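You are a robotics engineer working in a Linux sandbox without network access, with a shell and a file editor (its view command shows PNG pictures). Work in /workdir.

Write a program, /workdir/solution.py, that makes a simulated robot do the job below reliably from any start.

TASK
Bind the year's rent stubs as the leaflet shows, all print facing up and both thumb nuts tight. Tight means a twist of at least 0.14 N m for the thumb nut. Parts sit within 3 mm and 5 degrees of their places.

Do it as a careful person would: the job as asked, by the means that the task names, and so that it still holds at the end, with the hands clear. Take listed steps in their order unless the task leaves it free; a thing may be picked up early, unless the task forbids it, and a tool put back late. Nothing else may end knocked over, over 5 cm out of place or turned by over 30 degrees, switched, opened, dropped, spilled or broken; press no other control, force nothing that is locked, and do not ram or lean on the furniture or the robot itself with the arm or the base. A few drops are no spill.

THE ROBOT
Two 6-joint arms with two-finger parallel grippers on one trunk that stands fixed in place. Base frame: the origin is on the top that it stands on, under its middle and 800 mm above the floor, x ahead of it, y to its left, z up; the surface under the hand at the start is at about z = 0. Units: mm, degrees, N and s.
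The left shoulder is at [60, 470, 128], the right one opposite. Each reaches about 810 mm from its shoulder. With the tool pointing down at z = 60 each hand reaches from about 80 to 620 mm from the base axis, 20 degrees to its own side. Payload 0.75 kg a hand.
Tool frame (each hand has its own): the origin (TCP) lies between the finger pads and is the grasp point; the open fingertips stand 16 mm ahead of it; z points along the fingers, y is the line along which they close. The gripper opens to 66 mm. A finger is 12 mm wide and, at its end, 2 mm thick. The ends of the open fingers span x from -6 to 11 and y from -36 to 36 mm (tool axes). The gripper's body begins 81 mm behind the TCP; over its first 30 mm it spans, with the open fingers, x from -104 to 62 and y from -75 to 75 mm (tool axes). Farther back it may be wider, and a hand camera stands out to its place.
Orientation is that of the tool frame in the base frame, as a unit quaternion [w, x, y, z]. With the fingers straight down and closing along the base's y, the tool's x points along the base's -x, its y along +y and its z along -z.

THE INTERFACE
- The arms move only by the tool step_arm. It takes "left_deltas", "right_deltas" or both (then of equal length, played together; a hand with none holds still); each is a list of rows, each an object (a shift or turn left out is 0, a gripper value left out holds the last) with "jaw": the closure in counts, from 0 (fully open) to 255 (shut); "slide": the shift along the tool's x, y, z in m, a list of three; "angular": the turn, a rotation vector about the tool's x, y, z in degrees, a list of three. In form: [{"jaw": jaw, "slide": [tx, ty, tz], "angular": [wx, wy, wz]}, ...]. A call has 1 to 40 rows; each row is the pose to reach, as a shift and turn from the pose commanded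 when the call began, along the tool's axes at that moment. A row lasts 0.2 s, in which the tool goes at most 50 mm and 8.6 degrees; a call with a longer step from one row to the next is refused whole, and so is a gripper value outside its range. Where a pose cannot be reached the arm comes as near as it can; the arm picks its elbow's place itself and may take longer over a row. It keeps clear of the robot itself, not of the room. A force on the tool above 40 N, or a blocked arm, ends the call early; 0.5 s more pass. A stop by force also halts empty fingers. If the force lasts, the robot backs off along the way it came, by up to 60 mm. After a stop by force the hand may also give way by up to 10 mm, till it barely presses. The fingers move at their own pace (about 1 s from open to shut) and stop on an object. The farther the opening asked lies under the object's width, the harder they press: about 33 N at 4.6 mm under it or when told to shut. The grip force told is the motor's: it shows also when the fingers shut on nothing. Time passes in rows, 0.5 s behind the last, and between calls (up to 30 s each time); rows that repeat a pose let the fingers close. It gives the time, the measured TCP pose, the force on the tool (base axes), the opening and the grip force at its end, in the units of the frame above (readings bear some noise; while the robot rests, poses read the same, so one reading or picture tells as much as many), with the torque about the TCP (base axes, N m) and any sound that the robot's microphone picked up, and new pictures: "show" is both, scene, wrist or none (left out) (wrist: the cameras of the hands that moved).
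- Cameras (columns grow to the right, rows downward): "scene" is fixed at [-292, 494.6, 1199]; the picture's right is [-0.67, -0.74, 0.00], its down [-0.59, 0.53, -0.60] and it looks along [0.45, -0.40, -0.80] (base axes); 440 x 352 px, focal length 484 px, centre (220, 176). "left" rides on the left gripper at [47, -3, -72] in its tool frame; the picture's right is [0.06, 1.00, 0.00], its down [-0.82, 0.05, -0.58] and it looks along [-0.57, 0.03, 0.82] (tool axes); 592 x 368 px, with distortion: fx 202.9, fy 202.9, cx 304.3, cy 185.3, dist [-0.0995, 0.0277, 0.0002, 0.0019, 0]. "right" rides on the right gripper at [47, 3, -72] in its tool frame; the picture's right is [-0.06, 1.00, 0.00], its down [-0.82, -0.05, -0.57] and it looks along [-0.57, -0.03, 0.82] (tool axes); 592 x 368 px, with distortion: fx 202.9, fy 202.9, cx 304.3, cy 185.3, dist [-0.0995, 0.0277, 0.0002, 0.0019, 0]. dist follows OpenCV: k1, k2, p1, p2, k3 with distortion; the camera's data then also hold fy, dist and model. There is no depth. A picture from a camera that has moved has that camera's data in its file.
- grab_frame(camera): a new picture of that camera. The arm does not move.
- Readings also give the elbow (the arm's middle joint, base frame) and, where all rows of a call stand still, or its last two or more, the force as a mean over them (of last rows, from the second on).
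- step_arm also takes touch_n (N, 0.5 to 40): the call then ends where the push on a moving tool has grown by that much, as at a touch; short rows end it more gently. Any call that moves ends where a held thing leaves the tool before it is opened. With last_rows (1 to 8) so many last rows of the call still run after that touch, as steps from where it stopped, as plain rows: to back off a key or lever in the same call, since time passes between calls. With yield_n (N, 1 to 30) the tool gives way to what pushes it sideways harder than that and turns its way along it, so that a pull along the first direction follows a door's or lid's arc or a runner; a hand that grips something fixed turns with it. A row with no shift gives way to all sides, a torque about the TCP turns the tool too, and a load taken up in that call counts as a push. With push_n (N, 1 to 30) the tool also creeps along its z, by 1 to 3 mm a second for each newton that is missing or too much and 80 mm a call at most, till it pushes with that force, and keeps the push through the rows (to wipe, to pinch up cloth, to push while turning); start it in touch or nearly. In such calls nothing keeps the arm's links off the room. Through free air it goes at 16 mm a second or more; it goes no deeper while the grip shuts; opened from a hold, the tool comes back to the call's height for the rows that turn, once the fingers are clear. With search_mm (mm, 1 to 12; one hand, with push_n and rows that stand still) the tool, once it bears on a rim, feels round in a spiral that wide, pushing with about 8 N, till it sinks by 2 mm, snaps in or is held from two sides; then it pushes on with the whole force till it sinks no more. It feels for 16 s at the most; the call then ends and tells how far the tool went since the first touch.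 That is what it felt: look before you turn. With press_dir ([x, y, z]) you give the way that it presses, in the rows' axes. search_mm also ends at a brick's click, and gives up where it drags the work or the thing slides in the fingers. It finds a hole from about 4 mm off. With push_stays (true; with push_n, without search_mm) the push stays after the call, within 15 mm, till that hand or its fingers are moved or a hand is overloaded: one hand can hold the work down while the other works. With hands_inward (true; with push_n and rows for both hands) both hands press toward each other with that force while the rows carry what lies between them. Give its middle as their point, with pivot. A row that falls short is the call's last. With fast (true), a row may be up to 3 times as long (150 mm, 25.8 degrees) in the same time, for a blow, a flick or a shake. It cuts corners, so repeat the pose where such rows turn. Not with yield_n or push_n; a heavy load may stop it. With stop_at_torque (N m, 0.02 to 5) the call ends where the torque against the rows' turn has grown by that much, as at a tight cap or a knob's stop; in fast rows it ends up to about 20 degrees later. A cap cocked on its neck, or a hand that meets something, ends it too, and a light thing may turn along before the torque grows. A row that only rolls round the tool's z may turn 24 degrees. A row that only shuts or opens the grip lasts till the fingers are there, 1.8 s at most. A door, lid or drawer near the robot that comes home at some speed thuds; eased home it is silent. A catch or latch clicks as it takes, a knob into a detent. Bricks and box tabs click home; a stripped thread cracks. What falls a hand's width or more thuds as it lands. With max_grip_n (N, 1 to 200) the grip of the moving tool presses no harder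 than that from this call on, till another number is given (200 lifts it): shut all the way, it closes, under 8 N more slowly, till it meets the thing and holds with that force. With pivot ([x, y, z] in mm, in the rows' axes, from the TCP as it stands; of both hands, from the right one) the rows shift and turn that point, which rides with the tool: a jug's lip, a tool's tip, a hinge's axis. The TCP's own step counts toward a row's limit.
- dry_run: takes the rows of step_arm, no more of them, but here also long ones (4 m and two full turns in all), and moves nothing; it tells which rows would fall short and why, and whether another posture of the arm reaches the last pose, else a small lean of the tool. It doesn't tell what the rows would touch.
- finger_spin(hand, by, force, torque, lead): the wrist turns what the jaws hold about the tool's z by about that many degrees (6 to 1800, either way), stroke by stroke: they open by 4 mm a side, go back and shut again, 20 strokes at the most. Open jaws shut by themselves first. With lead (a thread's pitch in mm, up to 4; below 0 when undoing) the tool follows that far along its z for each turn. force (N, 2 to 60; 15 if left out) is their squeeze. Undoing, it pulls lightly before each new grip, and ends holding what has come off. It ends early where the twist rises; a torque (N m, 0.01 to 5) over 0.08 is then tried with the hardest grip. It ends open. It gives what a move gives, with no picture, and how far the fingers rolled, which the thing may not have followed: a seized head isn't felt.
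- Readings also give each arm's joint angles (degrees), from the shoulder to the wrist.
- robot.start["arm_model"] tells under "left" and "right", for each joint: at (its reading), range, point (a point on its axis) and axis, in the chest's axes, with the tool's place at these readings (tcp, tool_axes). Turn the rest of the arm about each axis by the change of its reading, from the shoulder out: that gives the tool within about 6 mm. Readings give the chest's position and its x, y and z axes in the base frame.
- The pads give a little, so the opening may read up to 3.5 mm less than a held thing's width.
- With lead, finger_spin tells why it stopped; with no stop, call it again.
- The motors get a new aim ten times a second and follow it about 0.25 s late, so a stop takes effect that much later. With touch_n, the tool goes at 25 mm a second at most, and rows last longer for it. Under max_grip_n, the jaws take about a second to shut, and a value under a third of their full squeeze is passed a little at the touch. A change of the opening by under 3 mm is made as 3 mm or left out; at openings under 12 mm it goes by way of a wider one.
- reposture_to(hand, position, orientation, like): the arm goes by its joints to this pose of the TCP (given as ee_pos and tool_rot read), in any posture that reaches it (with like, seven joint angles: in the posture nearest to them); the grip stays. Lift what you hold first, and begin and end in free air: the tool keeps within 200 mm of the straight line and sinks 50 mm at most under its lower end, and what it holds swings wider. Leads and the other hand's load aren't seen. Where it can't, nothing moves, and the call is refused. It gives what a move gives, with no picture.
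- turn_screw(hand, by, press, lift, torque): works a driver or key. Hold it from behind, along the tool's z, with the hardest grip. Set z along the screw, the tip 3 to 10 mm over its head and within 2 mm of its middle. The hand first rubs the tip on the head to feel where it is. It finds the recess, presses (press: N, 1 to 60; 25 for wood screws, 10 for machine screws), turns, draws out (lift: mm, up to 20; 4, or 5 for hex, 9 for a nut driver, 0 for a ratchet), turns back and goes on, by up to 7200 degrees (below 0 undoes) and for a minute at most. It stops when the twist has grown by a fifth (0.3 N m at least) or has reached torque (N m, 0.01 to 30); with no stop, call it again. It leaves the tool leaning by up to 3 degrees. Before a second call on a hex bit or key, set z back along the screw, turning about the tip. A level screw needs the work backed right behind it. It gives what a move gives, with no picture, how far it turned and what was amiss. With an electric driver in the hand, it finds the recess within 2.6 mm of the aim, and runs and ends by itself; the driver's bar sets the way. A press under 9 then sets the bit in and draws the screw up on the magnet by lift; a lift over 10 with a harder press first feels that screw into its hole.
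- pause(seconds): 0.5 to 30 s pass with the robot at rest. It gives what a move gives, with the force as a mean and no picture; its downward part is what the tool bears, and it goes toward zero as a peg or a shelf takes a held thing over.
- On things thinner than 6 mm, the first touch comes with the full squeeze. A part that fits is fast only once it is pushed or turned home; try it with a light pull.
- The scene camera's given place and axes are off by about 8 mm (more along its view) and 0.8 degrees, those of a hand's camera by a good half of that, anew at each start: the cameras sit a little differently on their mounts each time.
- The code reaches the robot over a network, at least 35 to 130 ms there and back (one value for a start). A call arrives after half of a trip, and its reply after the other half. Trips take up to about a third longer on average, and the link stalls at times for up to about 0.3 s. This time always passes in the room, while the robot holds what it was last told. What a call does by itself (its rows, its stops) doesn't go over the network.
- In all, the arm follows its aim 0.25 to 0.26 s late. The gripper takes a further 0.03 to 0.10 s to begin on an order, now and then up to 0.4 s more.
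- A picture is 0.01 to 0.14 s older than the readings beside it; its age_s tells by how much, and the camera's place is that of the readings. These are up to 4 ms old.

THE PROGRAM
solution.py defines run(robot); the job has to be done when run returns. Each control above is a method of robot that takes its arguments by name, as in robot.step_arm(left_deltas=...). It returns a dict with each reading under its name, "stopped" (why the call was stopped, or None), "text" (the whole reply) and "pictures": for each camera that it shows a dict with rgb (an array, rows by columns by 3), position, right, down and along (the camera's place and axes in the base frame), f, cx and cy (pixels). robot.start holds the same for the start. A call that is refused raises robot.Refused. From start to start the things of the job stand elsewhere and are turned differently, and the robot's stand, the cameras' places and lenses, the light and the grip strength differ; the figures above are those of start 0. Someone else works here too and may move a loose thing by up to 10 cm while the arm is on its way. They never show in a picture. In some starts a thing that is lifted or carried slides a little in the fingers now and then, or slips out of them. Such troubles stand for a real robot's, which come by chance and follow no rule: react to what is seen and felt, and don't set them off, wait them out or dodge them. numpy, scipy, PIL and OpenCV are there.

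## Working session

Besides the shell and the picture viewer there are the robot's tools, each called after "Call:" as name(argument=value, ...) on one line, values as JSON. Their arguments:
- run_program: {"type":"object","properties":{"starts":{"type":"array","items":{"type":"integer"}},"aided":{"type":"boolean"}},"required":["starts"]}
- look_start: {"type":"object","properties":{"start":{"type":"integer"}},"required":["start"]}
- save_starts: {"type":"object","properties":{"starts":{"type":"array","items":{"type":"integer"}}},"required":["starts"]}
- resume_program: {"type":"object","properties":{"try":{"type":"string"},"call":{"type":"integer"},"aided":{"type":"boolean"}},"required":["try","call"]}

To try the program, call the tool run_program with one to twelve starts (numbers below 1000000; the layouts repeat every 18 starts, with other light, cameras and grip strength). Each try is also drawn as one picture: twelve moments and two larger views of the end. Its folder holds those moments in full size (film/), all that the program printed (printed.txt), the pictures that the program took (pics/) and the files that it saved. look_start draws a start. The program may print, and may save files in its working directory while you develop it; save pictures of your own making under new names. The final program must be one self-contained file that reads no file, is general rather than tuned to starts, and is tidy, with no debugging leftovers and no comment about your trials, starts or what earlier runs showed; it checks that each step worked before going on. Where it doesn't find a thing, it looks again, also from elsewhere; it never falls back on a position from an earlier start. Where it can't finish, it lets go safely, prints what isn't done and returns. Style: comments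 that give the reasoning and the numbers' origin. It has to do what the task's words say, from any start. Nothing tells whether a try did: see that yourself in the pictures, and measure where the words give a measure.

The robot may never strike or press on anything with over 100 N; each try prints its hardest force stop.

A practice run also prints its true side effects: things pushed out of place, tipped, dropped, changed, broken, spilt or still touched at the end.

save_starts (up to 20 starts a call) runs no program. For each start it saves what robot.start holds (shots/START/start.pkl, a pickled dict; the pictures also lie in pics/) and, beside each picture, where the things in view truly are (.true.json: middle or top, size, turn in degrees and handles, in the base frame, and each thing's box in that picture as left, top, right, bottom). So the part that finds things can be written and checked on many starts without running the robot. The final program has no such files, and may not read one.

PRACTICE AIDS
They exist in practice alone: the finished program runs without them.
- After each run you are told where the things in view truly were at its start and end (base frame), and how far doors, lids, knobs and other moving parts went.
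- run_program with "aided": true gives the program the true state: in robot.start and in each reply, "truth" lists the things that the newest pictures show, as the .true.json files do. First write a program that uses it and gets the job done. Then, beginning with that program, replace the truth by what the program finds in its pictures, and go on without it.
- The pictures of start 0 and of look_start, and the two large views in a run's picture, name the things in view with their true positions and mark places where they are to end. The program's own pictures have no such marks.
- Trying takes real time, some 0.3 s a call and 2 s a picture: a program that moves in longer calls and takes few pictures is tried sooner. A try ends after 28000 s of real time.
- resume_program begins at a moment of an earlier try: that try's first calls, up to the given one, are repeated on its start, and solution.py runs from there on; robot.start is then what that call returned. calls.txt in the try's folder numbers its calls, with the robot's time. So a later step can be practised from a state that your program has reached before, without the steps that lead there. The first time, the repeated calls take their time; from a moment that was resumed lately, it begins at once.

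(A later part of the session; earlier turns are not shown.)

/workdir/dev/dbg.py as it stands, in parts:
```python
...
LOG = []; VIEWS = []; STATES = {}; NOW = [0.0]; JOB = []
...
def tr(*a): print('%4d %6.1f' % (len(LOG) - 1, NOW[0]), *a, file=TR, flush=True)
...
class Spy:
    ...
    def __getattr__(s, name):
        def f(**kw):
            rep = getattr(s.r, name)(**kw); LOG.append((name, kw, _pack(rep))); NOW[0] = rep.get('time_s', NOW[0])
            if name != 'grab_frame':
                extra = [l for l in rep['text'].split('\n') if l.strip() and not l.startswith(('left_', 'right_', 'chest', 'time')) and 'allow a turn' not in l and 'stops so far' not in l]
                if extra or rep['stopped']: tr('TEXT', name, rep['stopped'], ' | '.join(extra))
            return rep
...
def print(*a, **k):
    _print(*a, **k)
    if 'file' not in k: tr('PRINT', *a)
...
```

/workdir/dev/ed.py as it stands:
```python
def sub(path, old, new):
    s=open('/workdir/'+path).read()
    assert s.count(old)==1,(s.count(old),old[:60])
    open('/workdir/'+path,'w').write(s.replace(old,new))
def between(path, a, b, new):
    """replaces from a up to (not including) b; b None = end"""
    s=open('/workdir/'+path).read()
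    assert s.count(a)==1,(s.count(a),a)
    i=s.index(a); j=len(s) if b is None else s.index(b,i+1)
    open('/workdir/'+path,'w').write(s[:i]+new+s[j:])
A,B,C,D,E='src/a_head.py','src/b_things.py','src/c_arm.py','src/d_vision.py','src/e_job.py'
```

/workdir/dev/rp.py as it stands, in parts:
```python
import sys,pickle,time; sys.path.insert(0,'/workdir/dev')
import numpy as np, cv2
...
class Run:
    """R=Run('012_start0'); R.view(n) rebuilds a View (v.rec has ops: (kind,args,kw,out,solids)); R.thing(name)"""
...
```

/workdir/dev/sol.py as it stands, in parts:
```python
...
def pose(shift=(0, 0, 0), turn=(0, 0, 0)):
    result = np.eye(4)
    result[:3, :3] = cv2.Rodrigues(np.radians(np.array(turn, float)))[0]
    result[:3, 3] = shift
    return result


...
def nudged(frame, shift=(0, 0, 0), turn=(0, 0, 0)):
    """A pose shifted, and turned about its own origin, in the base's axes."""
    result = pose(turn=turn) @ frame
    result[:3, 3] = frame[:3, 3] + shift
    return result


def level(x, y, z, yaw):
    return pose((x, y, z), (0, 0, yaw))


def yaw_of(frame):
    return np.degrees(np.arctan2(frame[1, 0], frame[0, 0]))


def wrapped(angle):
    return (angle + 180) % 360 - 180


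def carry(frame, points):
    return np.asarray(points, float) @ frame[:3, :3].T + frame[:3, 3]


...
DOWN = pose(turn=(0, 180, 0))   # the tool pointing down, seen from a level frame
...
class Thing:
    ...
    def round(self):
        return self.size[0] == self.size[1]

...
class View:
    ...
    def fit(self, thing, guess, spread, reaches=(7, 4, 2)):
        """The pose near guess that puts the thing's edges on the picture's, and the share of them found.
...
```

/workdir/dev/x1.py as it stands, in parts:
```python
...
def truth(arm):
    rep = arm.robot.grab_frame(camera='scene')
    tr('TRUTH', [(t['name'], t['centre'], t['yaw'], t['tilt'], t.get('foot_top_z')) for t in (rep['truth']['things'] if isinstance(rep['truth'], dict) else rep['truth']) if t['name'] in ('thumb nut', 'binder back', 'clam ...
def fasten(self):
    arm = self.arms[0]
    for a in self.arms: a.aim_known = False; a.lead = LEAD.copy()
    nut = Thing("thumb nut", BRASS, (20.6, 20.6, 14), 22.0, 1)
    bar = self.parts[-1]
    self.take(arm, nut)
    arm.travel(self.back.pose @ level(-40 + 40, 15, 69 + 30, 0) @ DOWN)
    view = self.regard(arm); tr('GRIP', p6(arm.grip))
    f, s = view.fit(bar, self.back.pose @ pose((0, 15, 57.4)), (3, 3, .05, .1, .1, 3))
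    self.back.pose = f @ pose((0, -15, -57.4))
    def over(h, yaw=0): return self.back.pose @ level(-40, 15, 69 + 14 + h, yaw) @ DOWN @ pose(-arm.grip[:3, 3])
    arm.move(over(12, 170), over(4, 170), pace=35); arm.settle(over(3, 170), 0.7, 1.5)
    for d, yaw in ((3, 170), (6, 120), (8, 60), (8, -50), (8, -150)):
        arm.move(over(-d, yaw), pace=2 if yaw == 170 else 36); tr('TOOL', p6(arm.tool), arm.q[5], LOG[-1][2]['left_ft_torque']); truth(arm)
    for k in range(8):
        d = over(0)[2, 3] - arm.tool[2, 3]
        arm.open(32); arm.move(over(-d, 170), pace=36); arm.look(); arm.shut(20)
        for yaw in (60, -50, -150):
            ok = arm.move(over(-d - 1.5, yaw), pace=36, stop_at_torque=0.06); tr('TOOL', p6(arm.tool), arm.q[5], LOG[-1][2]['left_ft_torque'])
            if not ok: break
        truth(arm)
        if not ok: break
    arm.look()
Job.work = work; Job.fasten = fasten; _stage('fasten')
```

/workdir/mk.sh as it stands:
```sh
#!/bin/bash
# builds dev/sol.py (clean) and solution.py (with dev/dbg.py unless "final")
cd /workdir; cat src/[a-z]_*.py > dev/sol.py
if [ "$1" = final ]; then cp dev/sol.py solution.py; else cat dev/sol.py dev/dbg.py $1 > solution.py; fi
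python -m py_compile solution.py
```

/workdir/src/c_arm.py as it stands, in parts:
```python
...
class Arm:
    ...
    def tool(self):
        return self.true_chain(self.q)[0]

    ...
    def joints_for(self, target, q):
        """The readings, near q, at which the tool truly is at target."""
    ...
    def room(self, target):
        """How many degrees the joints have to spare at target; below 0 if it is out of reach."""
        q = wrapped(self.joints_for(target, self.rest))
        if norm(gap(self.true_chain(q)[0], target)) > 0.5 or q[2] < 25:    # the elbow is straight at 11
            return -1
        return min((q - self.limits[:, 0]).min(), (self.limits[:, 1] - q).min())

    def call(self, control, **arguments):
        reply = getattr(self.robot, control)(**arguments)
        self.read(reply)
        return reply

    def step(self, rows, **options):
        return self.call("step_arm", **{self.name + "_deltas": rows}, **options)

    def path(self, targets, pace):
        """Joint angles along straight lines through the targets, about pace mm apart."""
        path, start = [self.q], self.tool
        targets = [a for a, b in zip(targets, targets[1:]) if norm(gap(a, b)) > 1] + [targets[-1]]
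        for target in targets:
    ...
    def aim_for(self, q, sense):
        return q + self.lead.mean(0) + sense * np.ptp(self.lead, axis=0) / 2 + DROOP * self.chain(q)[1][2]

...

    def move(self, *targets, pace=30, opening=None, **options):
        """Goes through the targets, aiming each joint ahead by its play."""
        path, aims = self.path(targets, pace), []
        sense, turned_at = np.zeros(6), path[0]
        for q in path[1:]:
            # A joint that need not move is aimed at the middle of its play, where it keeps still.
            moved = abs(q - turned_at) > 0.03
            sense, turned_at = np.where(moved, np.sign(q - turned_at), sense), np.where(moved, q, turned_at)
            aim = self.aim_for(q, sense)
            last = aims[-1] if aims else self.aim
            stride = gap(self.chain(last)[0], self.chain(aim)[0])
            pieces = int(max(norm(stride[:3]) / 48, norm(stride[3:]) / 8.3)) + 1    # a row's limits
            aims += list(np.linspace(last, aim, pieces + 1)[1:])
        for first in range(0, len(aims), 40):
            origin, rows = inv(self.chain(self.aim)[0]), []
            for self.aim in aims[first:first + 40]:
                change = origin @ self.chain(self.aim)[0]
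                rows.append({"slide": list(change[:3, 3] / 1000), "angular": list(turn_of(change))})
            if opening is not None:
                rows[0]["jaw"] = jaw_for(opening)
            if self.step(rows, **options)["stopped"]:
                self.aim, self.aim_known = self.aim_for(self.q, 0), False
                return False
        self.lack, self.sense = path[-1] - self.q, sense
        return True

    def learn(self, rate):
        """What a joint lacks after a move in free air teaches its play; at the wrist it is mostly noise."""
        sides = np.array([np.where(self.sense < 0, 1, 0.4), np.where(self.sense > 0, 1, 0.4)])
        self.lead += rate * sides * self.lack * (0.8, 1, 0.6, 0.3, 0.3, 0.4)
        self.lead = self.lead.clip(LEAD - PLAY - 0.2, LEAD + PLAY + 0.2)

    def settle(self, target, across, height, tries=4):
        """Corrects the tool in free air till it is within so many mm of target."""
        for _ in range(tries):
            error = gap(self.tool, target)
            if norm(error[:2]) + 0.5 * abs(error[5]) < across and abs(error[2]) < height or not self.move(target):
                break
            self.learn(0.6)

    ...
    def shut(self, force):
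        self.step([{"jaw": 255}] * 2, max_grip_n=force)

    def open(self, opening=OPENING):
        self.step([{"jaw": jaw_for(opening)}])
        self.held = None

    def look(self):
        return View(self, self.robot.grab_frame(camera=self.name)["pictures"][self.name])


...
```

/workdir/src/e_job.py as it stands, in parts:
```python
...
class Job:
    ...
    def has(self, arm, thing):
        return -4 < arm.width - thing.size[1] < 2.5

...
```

```bash
cd /workdir; tail -n +16 runs/020_start0/trace.txt | sed "s/('thumb nut', \[223.0, 225.0, 15.0\], 172.0, 0, \[8.0, 22.0\]), //; s/\.0//g" | cut -c1-260
```

```text
  14  461.5 v3 fit thumb nut z 102.7 d [-0.25  0.1  -0.   -0.14  0.2   0.  ] share 0.58
  14  461.5 GRIP [  0.42   0.41   4.68 126.83 127.47   0.53]
  14  461.5 v3 fit clamp bar z 63.4 d [-0.28 -0.98  0.    0.   -0.   -0.37] share 0.98
  15  467    move l [218.  39.  98.] err [-03  0.19 -2.79 -09  0.12  07] F [0.8, -2.3, 0.9] w 21.1 
  16  467.9    move l [218.  39.  97.] err [-0.37 -0.65  0.51 -05  01  09] F [-0.8, 2.2, -4.3] w 21.1 
  17  468.7    move l [218.  39.  97.] err [ 0.14 -1.44  0.42 -0.29 -03  07] F [3.1, -7, -1] w 21.1 
  18  469.6    move l [218.  39.  97.] err [ 0.75 -0.26 -0.19 -0.11 -0.14  07] F [3.3, -9.5, -0.1] w 21.1 
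  19  470.4    move l [218.  39.  97.] err [-0.45  0.13 -0.79  01  0.18  05] F [-1.5, 1.9, -1.4] w 21.1 
  20  472    move l [218.  39.  91.] err [-01 -0.36 -0.9   0.1  -02 -09] F [0.8, -1.9, 3] w 21.1 
  20  472 TOOL [ 218.12   38.53   89.77 -112.48  140.43    0.11] 1431312196023773 [05, 09, 0]
  21  472 TRUTH [('binder back', [200, -2, 37], -92, 0, [0, 75]), ('clamp bar', [214, -3, 61], 88, 0, [59, 63]), ('thumb nut', [217, 37, 78], 78, 1, [71, 85])]
  22  474.6    move l [218.  38.  88.] err [-06  0.19 -1.12 -06  06  0.22] F [-0.9, -1.4, 3.8] w 21.1 
  22  474.6 TOOL [ 218.13   38.6    86.56   437 -174.69    07] 93.21017540675994 [09, 0.1, 0.14]
  23  474.6 TRUTH [('binder back', [200, -2, 37], -92, 0, [0, 75]), ('clamp bar', [214, -3, 61], 88, 0, [59, 63]), ('thumb nut', [216, 37, 75], 30, 0, [68, 82])]
  24  477.4    move l [218.  38.  86.] err [ 0.48 -0.39  0.78  09 -01  08] F [-4.3, 10, 1.2] w 21.1 
  24  477.4 TOOL [ 218.24   37.61   86.46  -50.28 -172.82   -0.13] 33.19875183927609 [-09, 01, 09]
  25  477.4 TRUTH [('binder back', [200, -2, 37], -92, 0, [0, 75]), ('clamp bar', [214, -3, 61], 88, 0, [59, 63]), ('thumb nut', [217, 37, 74], -30, 0, [67, 81])]
  26  481.4    move l [217.  39.  86.] err [ 0.19 -0.19  0.47 -0.31 -0.19 -07] F [3.6, -11, 0.5] w 21.1 
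  26  481.4 TOOL [217.23  38.46  86.15 170.16  57.6    0.13] -76.8172240232177 [0.16, 01, 0.14]
  27  481.4 TRUTH [('binder back', [200, -2, 37], -92, 0, [0, 75]), ('clamp bar', [214, -2, 61], 88, 0, [59, 63]), ('thumb nut', [217, 38, 74], -140, 0, [67, 81])]
  28  485.1    move l [218.  39.  86.] err [ 0.22 -0.46 -01  06 -0.19  1.84] F [-2.6, 5.9, 0.3] w 21 
  28  485.1 TOOL [ 2183   38.68   85.66 -155.21   90.85   -0.21] -174.91573947639145 [01, -01, 0.16]
  29  485.1 TRUTH [('binder back', [201, -2, 37], -93, 0, [0, 75]), ('clamp bar', [215, -2, 61], 87, 0, [59, 63]), ('thumb nut', [217, 37, 74], 122, 0, [67, 81])]
  32  496.2    move l [218.  39.  86.] err [-1.3   0.57 -0.52  0.38 -0.31  1.37] F [1.1, -2.7, 0.3] w 32 
  34  497.8    shut 21.1
  35  503.6    move l [218.  38.  84.] err [ 1.49 -1.31  0.71 -04 -0.56  1.63] F [-0.7, 0.2, 2.9] w 21.1 
  35  503.6 TOOL [219.25  36.69  84.87  47.8  172.97   0.18] 3520547736014755 [0.28, 01, 0.12]
  36  509.9    move l [217.  39.  84.] err [-0.5  -0.11  0.47 -0.24 -0.57  1.7 ] F [0.7, -4.2, -3.8] w 21.1 
  36  509.9 TOOL [216.55  38.54  84.64 169.19  60.2    0.73] -74.67008012838555 [-0.15, -03, 0.13]
  37  513.5    move l [218.  39.  84.] err [ 0.63 -0.29  0.19  0.24 -0.34  1.67] F [-2.1, 7.9, 0.1] w 21.1 
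  37  513.5 TOOL [ 218.43   38.85   84.35 -154.88   90.97   -0.26] -174.99692177601935 [0.13, -0.13, 09]
  38  513.5 TRUTH [('binder back', [201, -2, 37], -93, 0, [0, 75]), ('clamp bar', [215, -3, 61], 87, 0, [59, 63]), ('thumb nut', [218, 37, 73], 163, 0, [66, 80])]
  41  524.6    move l [218.  39.  84.] err [-19  1.55 -13  0.43 -0.43  1.38] F [-0.2, 0, -1.9] w 32.2 
  43  526.1    shut 21
  44  532.4    move l [218.  38.  83.] err [ 1.6  -0.56  0.21  04 -0.72  21] F [-3.5, 8.1, -0.4] w 21 
  44  532.4 TOOL [219.36  37.45  836  47.18 173.     0.37] 35.499555765662855 [01, -06, 0.15]
  45  536.9    move l [217.  39.  83.] err [-0.8  -03  09  0.14 -0.46  1.39] F [1.1, -6.5, 0.6] w 21 
  45  536.9 TOOL [216.25  38.62  82.94 169.72  59.89   0.76] -74.92802799650461 [-09, -0.17, 0.12]
  46  542.1    move l [218.  39.  83.] err [ 1.35 -0.1  -0.31  01 -0.61  1.83] F [1.2, -2.8, 1.4] w 21 
  46  542.1 TOOL [ 219.15   394   82.54 -1555   90.78   -0.8 ] -174.79124810925637 [0.14, 02, 0.13]
  47  542.1 TRUTH [('binder back', [201, -2, 37], -94, 0, [0, 75]), ('clamp bar', [216, -3, 61], 86, 0, [59, 63]), ('thumb nut', [219, 37, 73], -156, 0, [66, 80])]
  50  553.2    move l [218.  39.  83.] err [-08 -18 -1.49  0.25 -0.49  1.44] F [-1.9, 5.7, -0.2] w 31.8 
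  52  554.9    shut 20.3
  53  560.8    move l [218.  38.  81.] err [-0.4   0.72  0.1   0.11 -0.54  1.54] F [1.3, -4.7, -3.4] w 20 
  53  560.8 TOOL [217.37  38.72  81.14  47.95 172.98   0.4 ] 35.10090474274191 [-04, -07, 09]
  54  566.6    move l [217.  39.  81.] err [ 3.43  0.37 -0.2   0.13 -0.61  26] F [-0.9, 5.1, 0.1] w 19.5 
  54  566.6 TOOL [220.47  392  80.84 169.32  60.85   0.98] -74.66397157990357 [0.14, -06, 0.13]
  55  571.5    move l [218.  39.  81.] err [ 0.66 -0.64 -0.3  -0.2  -0.7   1.99] F [3.2, -5.3, -2.3] w 19.7 
  55  571.5 TOOL [ 218.47   38.5    80.74 -155.3    90.62   -1.11] -174.49875413901228 [-0.16, -0.25, 0.25]
  56  571.5 TRUTH [('binder back', [199, 1, 37], -93, 0, [0, 75]), ('clamp bar', [213, 0, 61], 87, 0, [59, 63]), ('thumb nut', [216, 40, 72], -123, 0, [65, 79])]
  59  582.7    move l [218.  39.  81.] err [ 1.63 -0.96  0.31  02 -0.41  1.4 ] F [-2, 3.8, 0.2] w 31.7 
  61  584.5    shut 19.5
  62  588 TEXT step_arm stopped in row 7 (left hand): the torque grew by the amount asked; the commanded pose is now the measured one stopped in row 7 (left hand): the torque grew by the amount asked; the commanded pose is now the measured one
  62  588    move l [218.  38.  79.] err [ 0.9  -0.19  1.41 -0.41 -0.63 68.59] F [-1.3, 4, -2] w 19.5 STOPPED
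  62  588 TOOL [218.66  37.81  80.65 -55.51 170.51  -0.32] 102.1267310748374 [-0.19, -07, -0.22]
  63  588 TRUTH [('binder back', [200, 1, 37], -98, 0, [0, 75]), ('clamp bar', [214, -2, 61], 82, 0, [59, 63]), ('thumb nut', [220, 39, 72], -161, 0, [65, 79])]
  64  588 PRINT cpu 2
```

```bash
cd /workdir && ls -l --time-style=full-iso runs/020_start0 runs/020_start0/v runs/020_start0/pics | awk '{print $7,$9}' | cut -c1-8,19- | tr '\n' ' ' | cut -c1-1500; python dev/rp.py 020_start0 3 0.8 4 7 8
```

```text
    00:00:00 calls.txt 23:33:14 film 00:00:00 film.png 23:30:32 log.pkl 23:30:32 pics 23:30:32 printed.txt 23:14:37 solution.py 23:30:32 trace.txt 23:30:32 v       00:00:00 322_left.json 00:00:00 322_left.png 00:00:00 324_left.json 00:00:00 324_left.png 00:00:00 330_left.json 00:00:00 330_left.png 00:00:00 333_left.json 00:00:00 333_left.png 00:00:00 340_scene.json 00:00:00 340_scene.png 00:00:00 342_scene.json 00:00:00 342_scene.png 00:00:00 344_scene.json 00:00:00 344_scene.png 00:00:00 346_scene.json 00:00:00 346_scene.png 00:00:00 348_scene.json 00:00:00 348_scene.png 00:00:00 352_left.json 00:00:00 352_left.png 00:00:00 358_scene.json 00:00:00 358_scene.png 00:00:00 362_left.json 00:00:00 362_left.png 00:00:00 368_scene.json 00:00:00 368_scene.png 00:00:00 372_left.json 00:00:00 372_left.png 00:00:00 378_scene.json 00:00:00 378_scene.png 00:00:00 382_left.json 00:00:00 382_left.png 00:00:00 385_scene.json 00:00:00 385_scene.png 00:00:00 386_left.json 00:00:00 386_left.png       23:14:48 000.png 23:14:53 001.png 23:15:03 002.png 23:15:08 003.png 23:17:32 004.png 23:20:21 005.png 23:23:19 006.png 23:29:21 007.png 23:30:32 008.png 
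```

View /tmp/m.png

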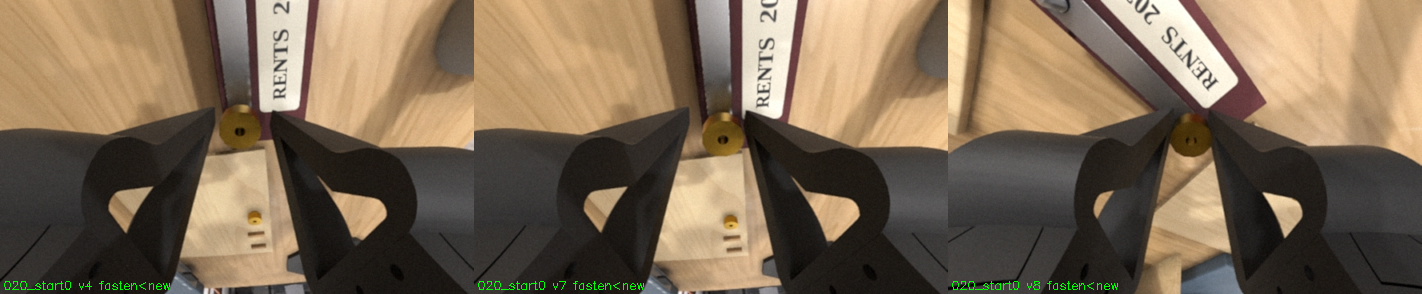

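```bash
cd /workdir
cat > /tmp/e.py <<'E'
import sys; sys.path.insert(0,'/workdir/dev')
from ed import *
sub(C,'''    def step(self, rows, **options):
        return self.call("step_arm", **{self.name + "_deltas": rows}, **options)
''','''    def step(self, rows, **options):
        """False if the call was cut short; the arm then holds the pose that it has."""
        if self.call("step_arm", **{self.name + "_deltas": rows}, **options)["stopped"]:
            self.aim, self.aim_known = self.aim_for(self.q, 0), False
            return False
        return True
''')
sub(C,'''            if self.step(rows, **options)["stopped"]:
                self.aim, self.aim_known = self.aim_for(self.q, 0), False
                return False''','''            if not self.step(rows):
                return False''')
sub(C,'pace=30, opening=None, **options):','pace=30, opening=None):')
sub(C,'''    def learn(self''','''    def roll(self, angle, pace=23, **options):
        """Turns the tool about its own axis, which is the last joint's; seen from above, clockwise."""
        self.aim = self.aim - (0, 0, 0, 0, 0, angle)
        turns = np.linspace(0, angle, int(abs(angle) / pace) + 2)[1:]
        return self.step([{"angular": [0, 0, turn]} for turn in turns], **options)

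    def learn(self''')
between('dev/x1.py','    arm.move(over(12, 170)','Job.work','''    arm.move(over(12, 190), over(4, 190), pace=35); arm.settle(over(3, 190), 0.7, 1.5)
    arm.move(over(-3, 190), pace=3); arm.move(over(-7.5, 190), pace=3)
    def state(): tr('TOOL', arm.tool[:3, 3], arm.q[5].round(1), LOG[-1][2]['left_force'], LOG[-1][2]['left_ft_torque'], arm.width, LOG[-1][2]['left_finger_force'])
    top = 81.6
    for k in range(8):
        q = arm.q[5]; ok = arm.roll(q + 168, stop_at_torque=0.06); state(); truth(arm)
        top -= 0.8 * (q - arm.q[5]) / 360
        arm.open(40); arm.roll(arm.q[5] - 165)
        view = arm.look()
        f, s = view.fit(nut, level(*view.tool[:2, 3], top, 0), (3, 3, .05, .1, .1, .1), (14, 7, 4, 2))
        target = level(*f[:2, 3], top + 6, yaw_of(arm.tool @ DOWN)) @ DOWN
        arm.settle(target, 1.2, 1.5, 2)
        if not ok: break
        arm.shut(12)
    arm.shut(200); state()
    arm.move(nudged(target, (0, 0, -8)), pace=4); state()
    for k in range(3):
        arm.roll(30, pace=3, stop_at_torque=0.2); state(); truth(arm)
    for k in range(4):
        arm.roll(3, pace=3); state()
    truth(arm)
''')
sub('dev/x1.py',"if t['name'] in ('thumb nut', 'binder back', 'clamp bar')","if t['name'] in ('thumb nut', 'binder back') and t['centre'][2] > 30")
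sub('dev/dbg.py',"tr('TEXT', name, rep['stopped'], ' | '.join(extra))","tr('TEXT', name, ' | '.join(extra))")
E
python /tmp/e.py; ./mk.sh "dev/x1.py dev/resume.py"
```

```text
(no output)
```

Call:
resume_program(try="018_start0", call=276, aided=true)

```text
start 0: the program ran to its end; ended at 581 s after 80 calls; force stops 0; side effects: binder bar is still touched; binder nut1 is still touched; picture: runs/021_start0/film.png
truly, at the start (base frame, mm): binder back middle [264.0, -3.0, 37.0], turned -99.0 degrees; stub block middle [391.0, 313.0, 14.0], turned -89.0 degrees; divider middle [358.0, -339.0, 16.0], turned -96.0 degrees; stub block middle [309.0, 176.0, 14.0], turned -89.0 degrees; divider middle [290.0, -195.0, 16.0], turned -96.0 degrees; stub block middle [392.0, 177.0, 14.0], turned -89.0 degrees; divider middle [373.0, -204.0, 16.0], turned -96.0 degrees; stub block middle [308.0, 312.0, 14.0], turned -89.0 degrees; divider middle [276.0, -330.0, 16.0], turned -96.0 degrees; binder cover middle [208.0, -181.0, 17.0], turned -96.0 degrees; clamp bar middle [225.0, 312.0, 17.0], turned -89.0 degrees; thumb nut middle [223.0, 225.0, 15.0], turned 172.0 degrees; thumb nut middle [226.0, 157.0, 15.0], turned -89.0 degrees; divider board middle [283.0, -260.0, 8.0], turned -96.0 degrees; stub board middle [308.0, 242.0, 8.0], turned -89.0 degrees; binder leaflet middle [631.0, -6.0, 268.0], turned -89.0 degrees
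truly, at the end (base frame, mm): binder back middle [184.0, 18.0, 37.0], turned -109.0 degrees; stub block middle [183.0, 17.0, 11.0], turned -108.0 degrees; divider middle [183.0, 14.0, 18.0], turned -108.0 degrees; stub block middle [184.0, 19.0, 24.0], turned -109.0 degrees; divider middle [183.0, 14.0, 30.0], turned -109.0 degrees; stub block middle [183.0, 18.0, 36.0], turned -108.0 degrees; divider middle [183.0, 13.0, 43.0], turned -108.0 degrees; stub block middle [183.0, 17.0, 49.0], turned -108.0 degrees; divider middle [183.0, 15.0, 55.0], turned -109.0 degrees; binder cover middle [184.0, 19.0, 58.0], turned -109.0 degrees; clamp bar middle [198.0, 13.0, 61.0], turned 71.0 degrees; thumb nut middle [223.0, 225.0, 15.0], turned 172.0 degrees; thumb nut middle [211.0, 51.0, 70.0], turned 75.0 degrees; divider board middle [283.0, -260.0, 8.0], turned -96.0 degrees; stub board middle [308.0, 242.0, 8.0], turned -89.0 degrees; receipt pad middle [265.0, -571.0, 3.0], turned -86.0 degrees
cpu 2
```

```bash
cd /workdir; tail -n +19 runs/021_start0/trace.txt | cut -c1-200
```

```text
  15  467.6    move l [218.  39.  98.] err [ 1.18 -0.02 -0.09 -0.03  0.07 -0.07] F [0.4, -1.1, 2.0] w 21.1 
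  16  468.4    move l [218.  39.  97.] err [ 0.79  0.76 -0.3   0.15 -0.07 -0.1 ] F [2.3, -3.4, -1.3] w 21.1 
  17  469.2    move l [218.  39.  97.] err [-0.32 -0.37 -0.59 -0.03 -0.03 -0.14] F [-1.8, 6.1, -2.8] w 21.1 
  18  470.7    move l [218.  39.  91.] err [ 0.41 -0.62 -0.02 -0.13 -0.01  0.18] F [0.2, -1.7, 3.8] w 21.1 
  19  472.1    move l [218.  39.  86.] err [-0.26 -0.88  0.17 -0.18 -0.01 -0.08] F [0.3, -0.3, 4.4] w 21.1 
  20  478.6 TOOL [217.23  39.36  85.44] -167.5 [-0.6, 0.1, 3.6] [0.02, -0.06, 0.12] 21.0 17.8
  21  478.6 TRUTH [('binder back', [200.0, -1.0, 37.0], -92.0, 0, [0.0, 75.0]), ('thumb nut', [217.0, 38.0, 74.0], 130.0, 0, [67.0, 81.0])]
  24  483.6 v4 fit thumb nut z 80.9 d [ 0.25  0.23 -0.    0.   -0.    0.  ] share 0.64
  25  484.5    move l [217.  40.  87.] err [-0.05 -0.59  0.08 -0.23 -0.12  0.38] F [0.1, -2.7, -3.7] w 40.0 
  26  487.0    shut 20.5
  27  493.9 TOOL [220.53  39.72  88.35] -167.6 [1.4, -1.8, 0.4] [0.06, 0.0, 0.12] 20.2 10.1
  28  493.9 TRUTH [('binder back', [202.0, 0.0, 37.0], -94.0, 0, [0.0, 75.0]), ('thumb nut', [219.0, 39.0, 73.0], 154.0, 0, [66.0, 80.0])]
  31  499.0 v5 fit thumb nut z 80.1 d [-0.71  1.27 -0.    0.    0.    0.  ] share 0.61
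  32  500.0    move l [219.  41.  86.] err [ 1.11 -0.38  0.62 -0.11 -0.19  0.06] F [1.3, -1.5, 3.5] w 40.2 
  33  500.8    move l [219.  41.  86.] err [ 0.02  0.5   0.31  0.14 -0.06  0.11] F [0.4, -0.7, 0.5] w 40.2 
  34  503.4    shut 21.0
  35  507.5 TOOL [217.85  42.34  85.13] -167.3 [0.5, 0.8, 2.9] [0.14, 0.04, 0.09] 19.8 9.8
  36  507.5 TRUTH [('binder back', [201.0, 1.0, 37.0], -93.0, 0, [0.0, 75.0]), ('thumb nut', [218.0, 40.0, 72.0], -165.0, 0, [65.0, 79.0])]
  39  512.5 v6 fit thumb nut z 79.4 d [ 0.37  0.1  -0.    0.    0.    0.  ] share 0.78
  40  515.0    shut 21.3
  41  522.0 TOOL [216.43  42.13  84.72] -167.3 [-0.1, -2.0, 1.6] [0.21, -0.06, 0.09] 19.8 9.8
  42  522.0 TRUTH [('binder back', [198.0, 3.0, 37.0], -92.0, 0, [0.0, 75.0]), ('thumb nut', [214.0, 43.0, 72.0], -121.0, 0, [65.0, 79.0])]
  45  527.0 v7 fit thumb nut z 78.7 d [-1.99  2.05 -0.    0.    0.    0.  ] share 0.81
  46  527.9    move l [215.  44.  85.] err [ 0.3  -0.71 -1.36  0.15  0.04  0.31] F [4.1, -10.3, -0.3] w 39.8 
  47  530.2    shut 21.3
  48  533.8 TOOL [213.34  44.58  82.87] -167.0 [2.9, -6.7, -0.8] [0.15, -0.05, 0.1] 19.8 9.9
  49  533.8 TRUTH [('binder back', [196.0, 5.0, 37.0], -90.0, 0, [0.0, 75.0]), ('thumb nut', [211.0, 45.0, 71.0], -76.0, 0, [64.0, 78.0])]
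  52  538.6 v8 fit thumb nut z 77.9 d [-1.15  1.34  0.   -0.    0.    0.  ] share 0.61
  53  539.6    move l [212.  46.  84.] err [ 0.25 -0.76  0.55 -0.11  0.01  0.28] F [3.4, -8.9, -1.0] w 39.8 
  54  542.0    shut 21.1
  55  547.8 TOOL [210.63  46.74  84.05] -167.5 [2.7, -5.8, 0.4] [0.06, -0.07, 0.1] 19.8 9.9
  56  547.8 TRUTH [('binder back', [194.0, 7.0, 37.0], -89.0, 0, [0.0, 75.0]), ('thumb nut', [209.0, 47.0, 70.0], -32.0, 0, [63.0, 77.0])]
  59  552.6 v9 fit thumb nut z 77.2 d [-0.64  1.32 -0.    0.    0.    0.  ] share 0.69
  60  553.6    move l [209.  48.  83.] err [-0.04 -0.84 -0.45  0.02  0.06  0.21] F [3.9, -10.0, -0.9] w 39.8 
  61  556.0    shut 21.3
  62  561.7 TEXT step_arm stopped in row 12 (left hand): the torque grew by the amount asked; the commanded pose is now the measured one
  62  561.7 TOOL [209.94  49.9   82.81] -84.9 [-0.8, 3.0, 0.1] [-0.09, 0.03, -0.21] 20.0 10.5
  63  561.7 TRUTH [('binder back', [194.0, 10.0, 37.0], -91.0, 0, [0.0, 75.0]), ('thumb nut', [210.0, 50.0, 70.0], 96.0, 0, [63.0, 77.0])]
  66  565.7 v10 fit thumb nut z 76.6 d [ 0.34  2.31 -0.    0.    0.    0.  ] share 0.72
  67  566.7    move l [211.  51.  83.] err [-0.53 -0.26 -0.83  0.29 -0.06  0.36] F [2.7, -9.4, -0.5] w 39.8 
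  68  568.1    shut 20.8
  68  568.1 TOOL [210.45  51.98  81.2 ] 164.8 [2.1, -8.7, 0.3] [0.06, -0.18, 0.1] 20.8 33.0
  69  569.6    move l [211.  51.  75.] err [ 0.09  0.92  6.45 -0.33 -0.25  0.47] F [-0.7, 1.2, 16.1] w 20.8 
  69  569.6 TOOL [210.66  52.07  81.08] 164.8 [-0.7, 1.2, 16.1] [0.25, 0.04, 0.06] 20.8 33.2
  70  573.5 TEXT step_arm stopped in row 11 (left hand): the torque grew by the amount asked; the commanded pose is now the measured one
  70  573.5 TOOL [211.28  51.42  78.18] 135.9 [-1.1, 2.7, 0.9] [-0.18, -0.27, -0.02] 19.5 32.9
  71  573.5 TRUTH [('binder back', [194.0, 10.0, 37.0], -91.0, 0, [0.0, 75.0]), ('thumb nut', [210.0, 50.0, 70.0], 92.0, 0, [63.0, 77.0])]
  72  575.0 TEXT step_arm stopped in row 3 (left hand): the torque grew by the amount asked; the commanded pose is now the measured one
  72  575.0 TOOL [211.48  51.83  78.17] 131.7 [-1.0, 2.3, 0.3] [-0.13, -0.17, -0.04] 19.5 33.0
  73  575.0 TRUTH [('binder back', [191.0, 12.0, 37.0], -95.0, 0, [0.0, 75.0]), ('thumb nut', [210.0, 50.0, 70.0], 88.0, 0, [63.0, 77.0])]
  74  576.4 TEXT step_arm stopped in row 3 (left hand): the torque grew by the amount asked; the commanded pose is now the measured one
  74  576.4 TOOL [211.37  52.52  78.27] 128.8 [-1.6, 4.6, -0.1] [-0.25, -0.19, -0.09] 19.4 33.0
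  75  576.4 TRUTH [('binder back', [188.0, 14.0, 37.0], -99.0, 0, [0.0, 75.0]), ('thumb nut', [210.0, 51.0, 70.0], 85.0, 0, [63.0, 77.0])]
  76  577.5 TOOL [211.89  52.21  78.27] 126.9 [-1.9, 2.9, -0.7] [-0.3, -0.14, 0.26] 19.4 32.5
  77  578.6 TOOL [212.6   52.23  78.37] 123.7 [-0.3, -1.4, 0.0] [0.2, 0.1, 0.24] 19.4 33.4
  78  579.6 TOOL [212.4   52.63  78.37] 120.9 [-2.2, 4.4, 0.1] [-0.17, -0.09, 0.31] 19.4 33.3
  79  580.8 TOOL [212.9   52.54  78.46] 118.0 [-0.3, -0.5, 0.8] [0.09, 0.05, 0.24] 19.5 32.7
  80  580.8 TRUTH [('binder back', [184.0, 18.0, 37.0], -109.0, 0, [0.0, 75.0]), ('thumb nut', [211.0, 51.0, 70.0], 75.0, 0, [63.0, 77.0])]
  80  580.8 PRINT cpu 2
```

```bash
cd /workdir
cat > /tmp/a.py <<'E'
import sys,glob,json; sys.path.insert(0,'/workdir/dev')
from rp import *
R=Run('017_start0')
for arm in R.job.arms:
    arm.faults=[x for x in R.V if x['arm']==arm.name][-1]['faults']; end=-arm.side
    print(arm.limits.T)
    for y,yaw in ((0,-90),(25,-75),(-25,-110),(25,-110),(-25,-75)):
        back=level(200,y,6,yaw)
        for lean in (50,60):
            T=back@level(40*end,0,27,90+90*end)@DOWN@pose(turn=(0,-lean,0))@pose((0,0,-16))
            print(arm.name,y,yaw,lean,T[:3,2],wrapped(arm.joints_for(T,arm.rest)).round(),round(arm.room(T)))
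print({(t['name'],t['tilt']) for f in glob.glob('/workdir/shots/*/pics/*.true.json')+glob.glob('/workdir/shots/*/*.true.json') for t in json.load(open(f))['things']})
E
python /tmp/a.py
```

```text
[[-175. -104.    2. -175. -105. -175.]
 [ 175.   70.  178.  175.  126.  175.]]
left 0 -90 50 [ 0.   -0.77 -0.64] [  62.   12.  132.  112.   22. -137.] 38
left 0 -90 60 [ 0.   -0.87 -0.5 ] [  60.   15.  136.  133.   36. -160.] 15
left 25 -75 50 [ 0.2  -0.74 -0.64] [ 71.   7. 140. -13. -16.   5.] 38
left 25 -75 60 [ 0.22 -0.84 -0.5 ] [ 70.  11. 145.  -7. -35.  -1.] 33
left -25 -110 50 [-0.26 -0.72 -0.64] [  55.   21.  116.   78.   39. -121.] 49
left -25 -110 60 [-0.3  -0.81 -0.5 ] [  53.   24.  120.   95.   46. -140.] 35
left 25 -110 50 [-0.26 -0.72 -0.64] [  50.   15.  125.   80.   41. -128.] 47
left 25 -110 60 [-0.3  -0.81 -0.5 ] [  47.   19.  128.   94.   50. -145.] 30
left -25 -75 50 [ 0.2  -0.74 -0.64] [ 74.  13. 129.  -5. -12.   0.] 49
left -25 -75 60 [ 0.22 -0.84 -0.5 ] [ 74.  16. 135.  -3. -30.  -3.] 43
[[-175. -104.    2. -175. -105. -175.]
 [ 175.   70.  178.  175.  126.  175.]]
right 0 -90 50 [ 0.    0.77 -0.64] [  64.   12.  131.  109.   23. -138.] 37
right 0 -90 60 [ 0.    0.87 -0.5 ] [  62.   15.  135.  130.   37. -161.] 14
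right 25 -75 50 [-0.2   0.74 -0.64] [  59.   19.  119.   81.   35. -123.] 51
right 25 -75 60 [-0.22  0.84 -0.5 ] [  56.   22.  122.  100.   44. -144.] 31
right -25 -110 50 [ 0.26  0.72 -0.64] [ 76.   7. 139.  10. -15. -15.] 39
right -25 -110 60 [ 0.3   0.81 -0.5 ] [ 76.  11. 144.   4. -34.  -8.] 34
right 25 -110 50 [ 0.26  0.72 -0.64] [  78.   13.  128. -157.   13.  154.] 18
right 25 -110 60 [ 0.3   0.81 -0.5 ] [  79.   16.  134. -170.   31.  168.] 5
right -25 -75 50 [-0.2   0.74 -0.64] [  54.   13.  128.   83.   38. -130.] 45
right -25 -75 60 [-0.22  0.84 -0.5 ] [  50.   17.  131.   98.   48. -149.] 26Traceback (most recent call last):
  File "/tmp/a.py", line 12, in <module>
    print({(t['name'],t['tilt']) for f in glob.glob('/workdir/shots/*/pics/*.true.json')+glob.glob('/workdir/shots/*/*.true.json') for t in json.load(open(f))['things']})
                      ~^^^^^^^^
KeyError: 'tilt'
```

```bash
cd /workdir && cat > /tmp/a.py <<'E'
import sys,glob,json; sys.path.insert(0,'/workdir/dev')
from rp import *
from scipy.spatial import cKDTree
R=Run('017_start0')
def blk(x,y,z): return np.array([(a,b,c) for a in np.linspace(*x,6) for b in np.linspace(*y,9) for c in np.linspace(*z,5)])
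H=np.r_[blk((-21,21),(-75,75),(-79,-99)),blk((-104,-30),(-28,28),(-94,-130)),blk((30,65),(-25,25),(-60,-120)),blk((-32,32),(-32,32),(-100,-220)),blk((-30,30),(-45,45),(-54,-79))]
for arm in R.job.arms: arm.faults=[x for x in R.V if x['arm']==arm.name][-1]['faults']
for arm in R.job.arms:
    end=-arm.side
    for roll in range(0,360,30):
        out=[]
        for y,yaw in ((0,-90),(25,-75),(-25,-115),(25,-115),(-25,-75)):
            back=level(200,y,6,yaw)
            T=back@pose((68*end,25,0),(-25,25*end,0))@level(0,0,16,90+end*(90+roll))@DOWN
            O=np.concatenate([carry(back@level(-40*end,15,78,90-90*end+180+d)@DOWN,H) for d in range(-70,31,20)])
            q=wrapped(arm.joints_for(T,arm.rest)); out.append((round(arm.room(T)),round(q[3]),round(q[4]),round(q[5])))
        print(arm.name,roll,'clear',cKDTree(O).query(carry(T,H))[0].min().round(),'zmin',carry(T,H)[:,2].min().round(),out)
print({(t['name'],t.get('tilt')) for f in glob.glob('/workdir/shots/*/pics/*.true.json')+glob.glob('/workdir/shots/*/*.true.json') for t in json.load(open(f))['things']})
E
python /tmp/a.py
```

```text
left 0 clear 7.0 zmin 31.0 [(46, 45, 54, -71), (55, 53, 41, -68), (29, 34, 77, -79), (36, 34, 74, -85), (49, 51, 41, -61)]
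left 30 clear 7.0 zmin 28.0 [(46, 45, 54, -101), (55, 53, 41, -98), (29, 34, 77, -109), (36, 34, 74, -115), (49, 51, 41, -91)]
left 60 clear 14.0 zmin 28.0 [(44, 45, 54, -131), (47, 53, 41, -128), (29, 34, 77, -139), (30, 34, 74, -145), (49, 51, 41, -121)]
left 90 clear 28.0 zmin 31.0 [(14, 45, 54, -161), (17, 53, 41, -158), (6, 34, 77, -169), (0, 34, 74, -175), (24, 51, 41, -151)]
left 120 clear 28.0 zmin 33.0 [(6, 45, 54, 169), (3, 53, 41, 172), (14, 34, 77, 161), (20, 34, 74, 155), (-4, 51, 41, 179)]
left 150 clear 37.0 zmin 33.0 [(36, 45, 54, 139), (33, 54, 41, 142), (29, 34, 77, 131), (36, 34, 74, 125), (26, 51, 41, 149)]
left 180 clear 37.0 zmin 32.0 [(46, 45, 54, 108), (55, 54, 41, 112), (29, 34, 77, 101), (36, 34, 74, 95), (49, 51, 41, 119)]
left 210 clear 38.0 zmin 33.0 [(46, 45, 54, 78), (55, 54, 41, 82), (29, 34, 77, 71), (36, 34, 74, 65), (49, 51, 41, 89)]
left 240 clear 39.0 zmin 33.0 [(46, 45, 54, 48), (55, 54, 41, 52), (29, 34, 77, 41), (36, 34, 74, 35), (49, 51, 41, 59)]
left 270 clear 28.0 zmin 32.0 [(46, 45, 54, 19), (55, 53, 41, 22), (29, 34, 77, 11), (36, 34, 74, 5), (49, 51, 41, 29)]
left 300 clear 28.0 zmin 33.0 [(46, 45, 54, -11), (55, 53, 41, -8), (29, 34, 77, -19), (36, 34, 74, -25), (49, 51, 41, -1)]
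left 330 clear 37.0 zmin 33.0 [(46, 45, 54, -41), (55, 53, 41, -38), (29, 34, 77, -49), (36, 34, 74, -55), (49, 51, 41, -31)]
right 0 clear 6.0 zmin 31.0 [(46, 41, 55, -72), (35, 34, 69, -75), (50, 56, 33, -64), (53, 52, 33, -55), (41, 34, 67, -81)]
right 30 clear 4.0 zmin 28.0 [(46, 41, 55, -102), (35, 34, 69, -105), (50, 56, 33, -94), (53, 52, 33, -85), (41, 34, 67, -111)]
right 60 clear 19.0 zmin 28.0 [(43, 41, 55, -132), (35, 34, 69, -135), (50, 56, 33, -124), (53, 52, 33, -115), (34, 34, 67, -141)]
right 90 clear 29.0 zmin 31.0 [(13, 41, 55, -162), (10, 34, 69, -165), (21, 56, 33, -154), (30, 52, 33, -145), (4, 34, 67, -171)]
right 120 clear 29.0 zmin 33.0 [(7, 41, 55, 168), (10, 34, 69, 165), (-1, 56, 33, 176), (0, 52, 33, -175), (16, 34, 67, 159)]
right 150 clear 37.0 zmin 33.0 [(37, 41, 55, 138), (35, 34, 69, 135), (29, 57, 33, 146), (20, 52, 33, 155), (41, 35, 67, 129)]
right 180 clear 38.0 zmin 32.0 [(46, 41, 55, 108), (35, 34, 69, 105), (50, 57, 33, 116), (50, 52, 33, 125), (41, 35, 67, 99)]
right 210 clear 38.0 zmin 33.0 [(46, 41, 55, 78), (35, 34, 69, 75), (50, 57, 33, 86), (53, 52, 33, 95), (41, 35, 67, 69)]
right 240 clear 39.0 zmin 33.0 [(46, 41, 55, 48), (35, 34, 69, 45), (50, 57, 33, 56), (53, 52, 33, 65), (41, 34, 67, 39)]
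right 270 clear 29.0 zmin 32.0 [(46, 41, 55, 18), (35, 34, 69, 15), (50, 56, 33, 26), (53, 52, 33, 35), (41, 34, 67, 9)]
right 300 clear 29.0 zmin 33.0 [(46, 41, 55, -12), (35, 34, 69, -15), (50, 56, 33, -4), (53, 52, 33, 5), (41, 34, 67, -21)]
right 330 clear 37.0 zmin 33.0 [(46, 41, 55, -42), (35, 34, 69, -45), (50, 56, 33, -34), (53, 52, 33, -25), (41, 34, 67, -51)]
{('stub board', 0), ('binder cover', 0), ('thumb nut', 0), ('postage label printer print button', None), ('punch lever', None), ('divider board', 0), ('binder back', 0), ('leaflet riser', 0), ('stub block', 0), ('binder leaflet', 0), ('clamp bar', 0), ('divider', 0)}
```

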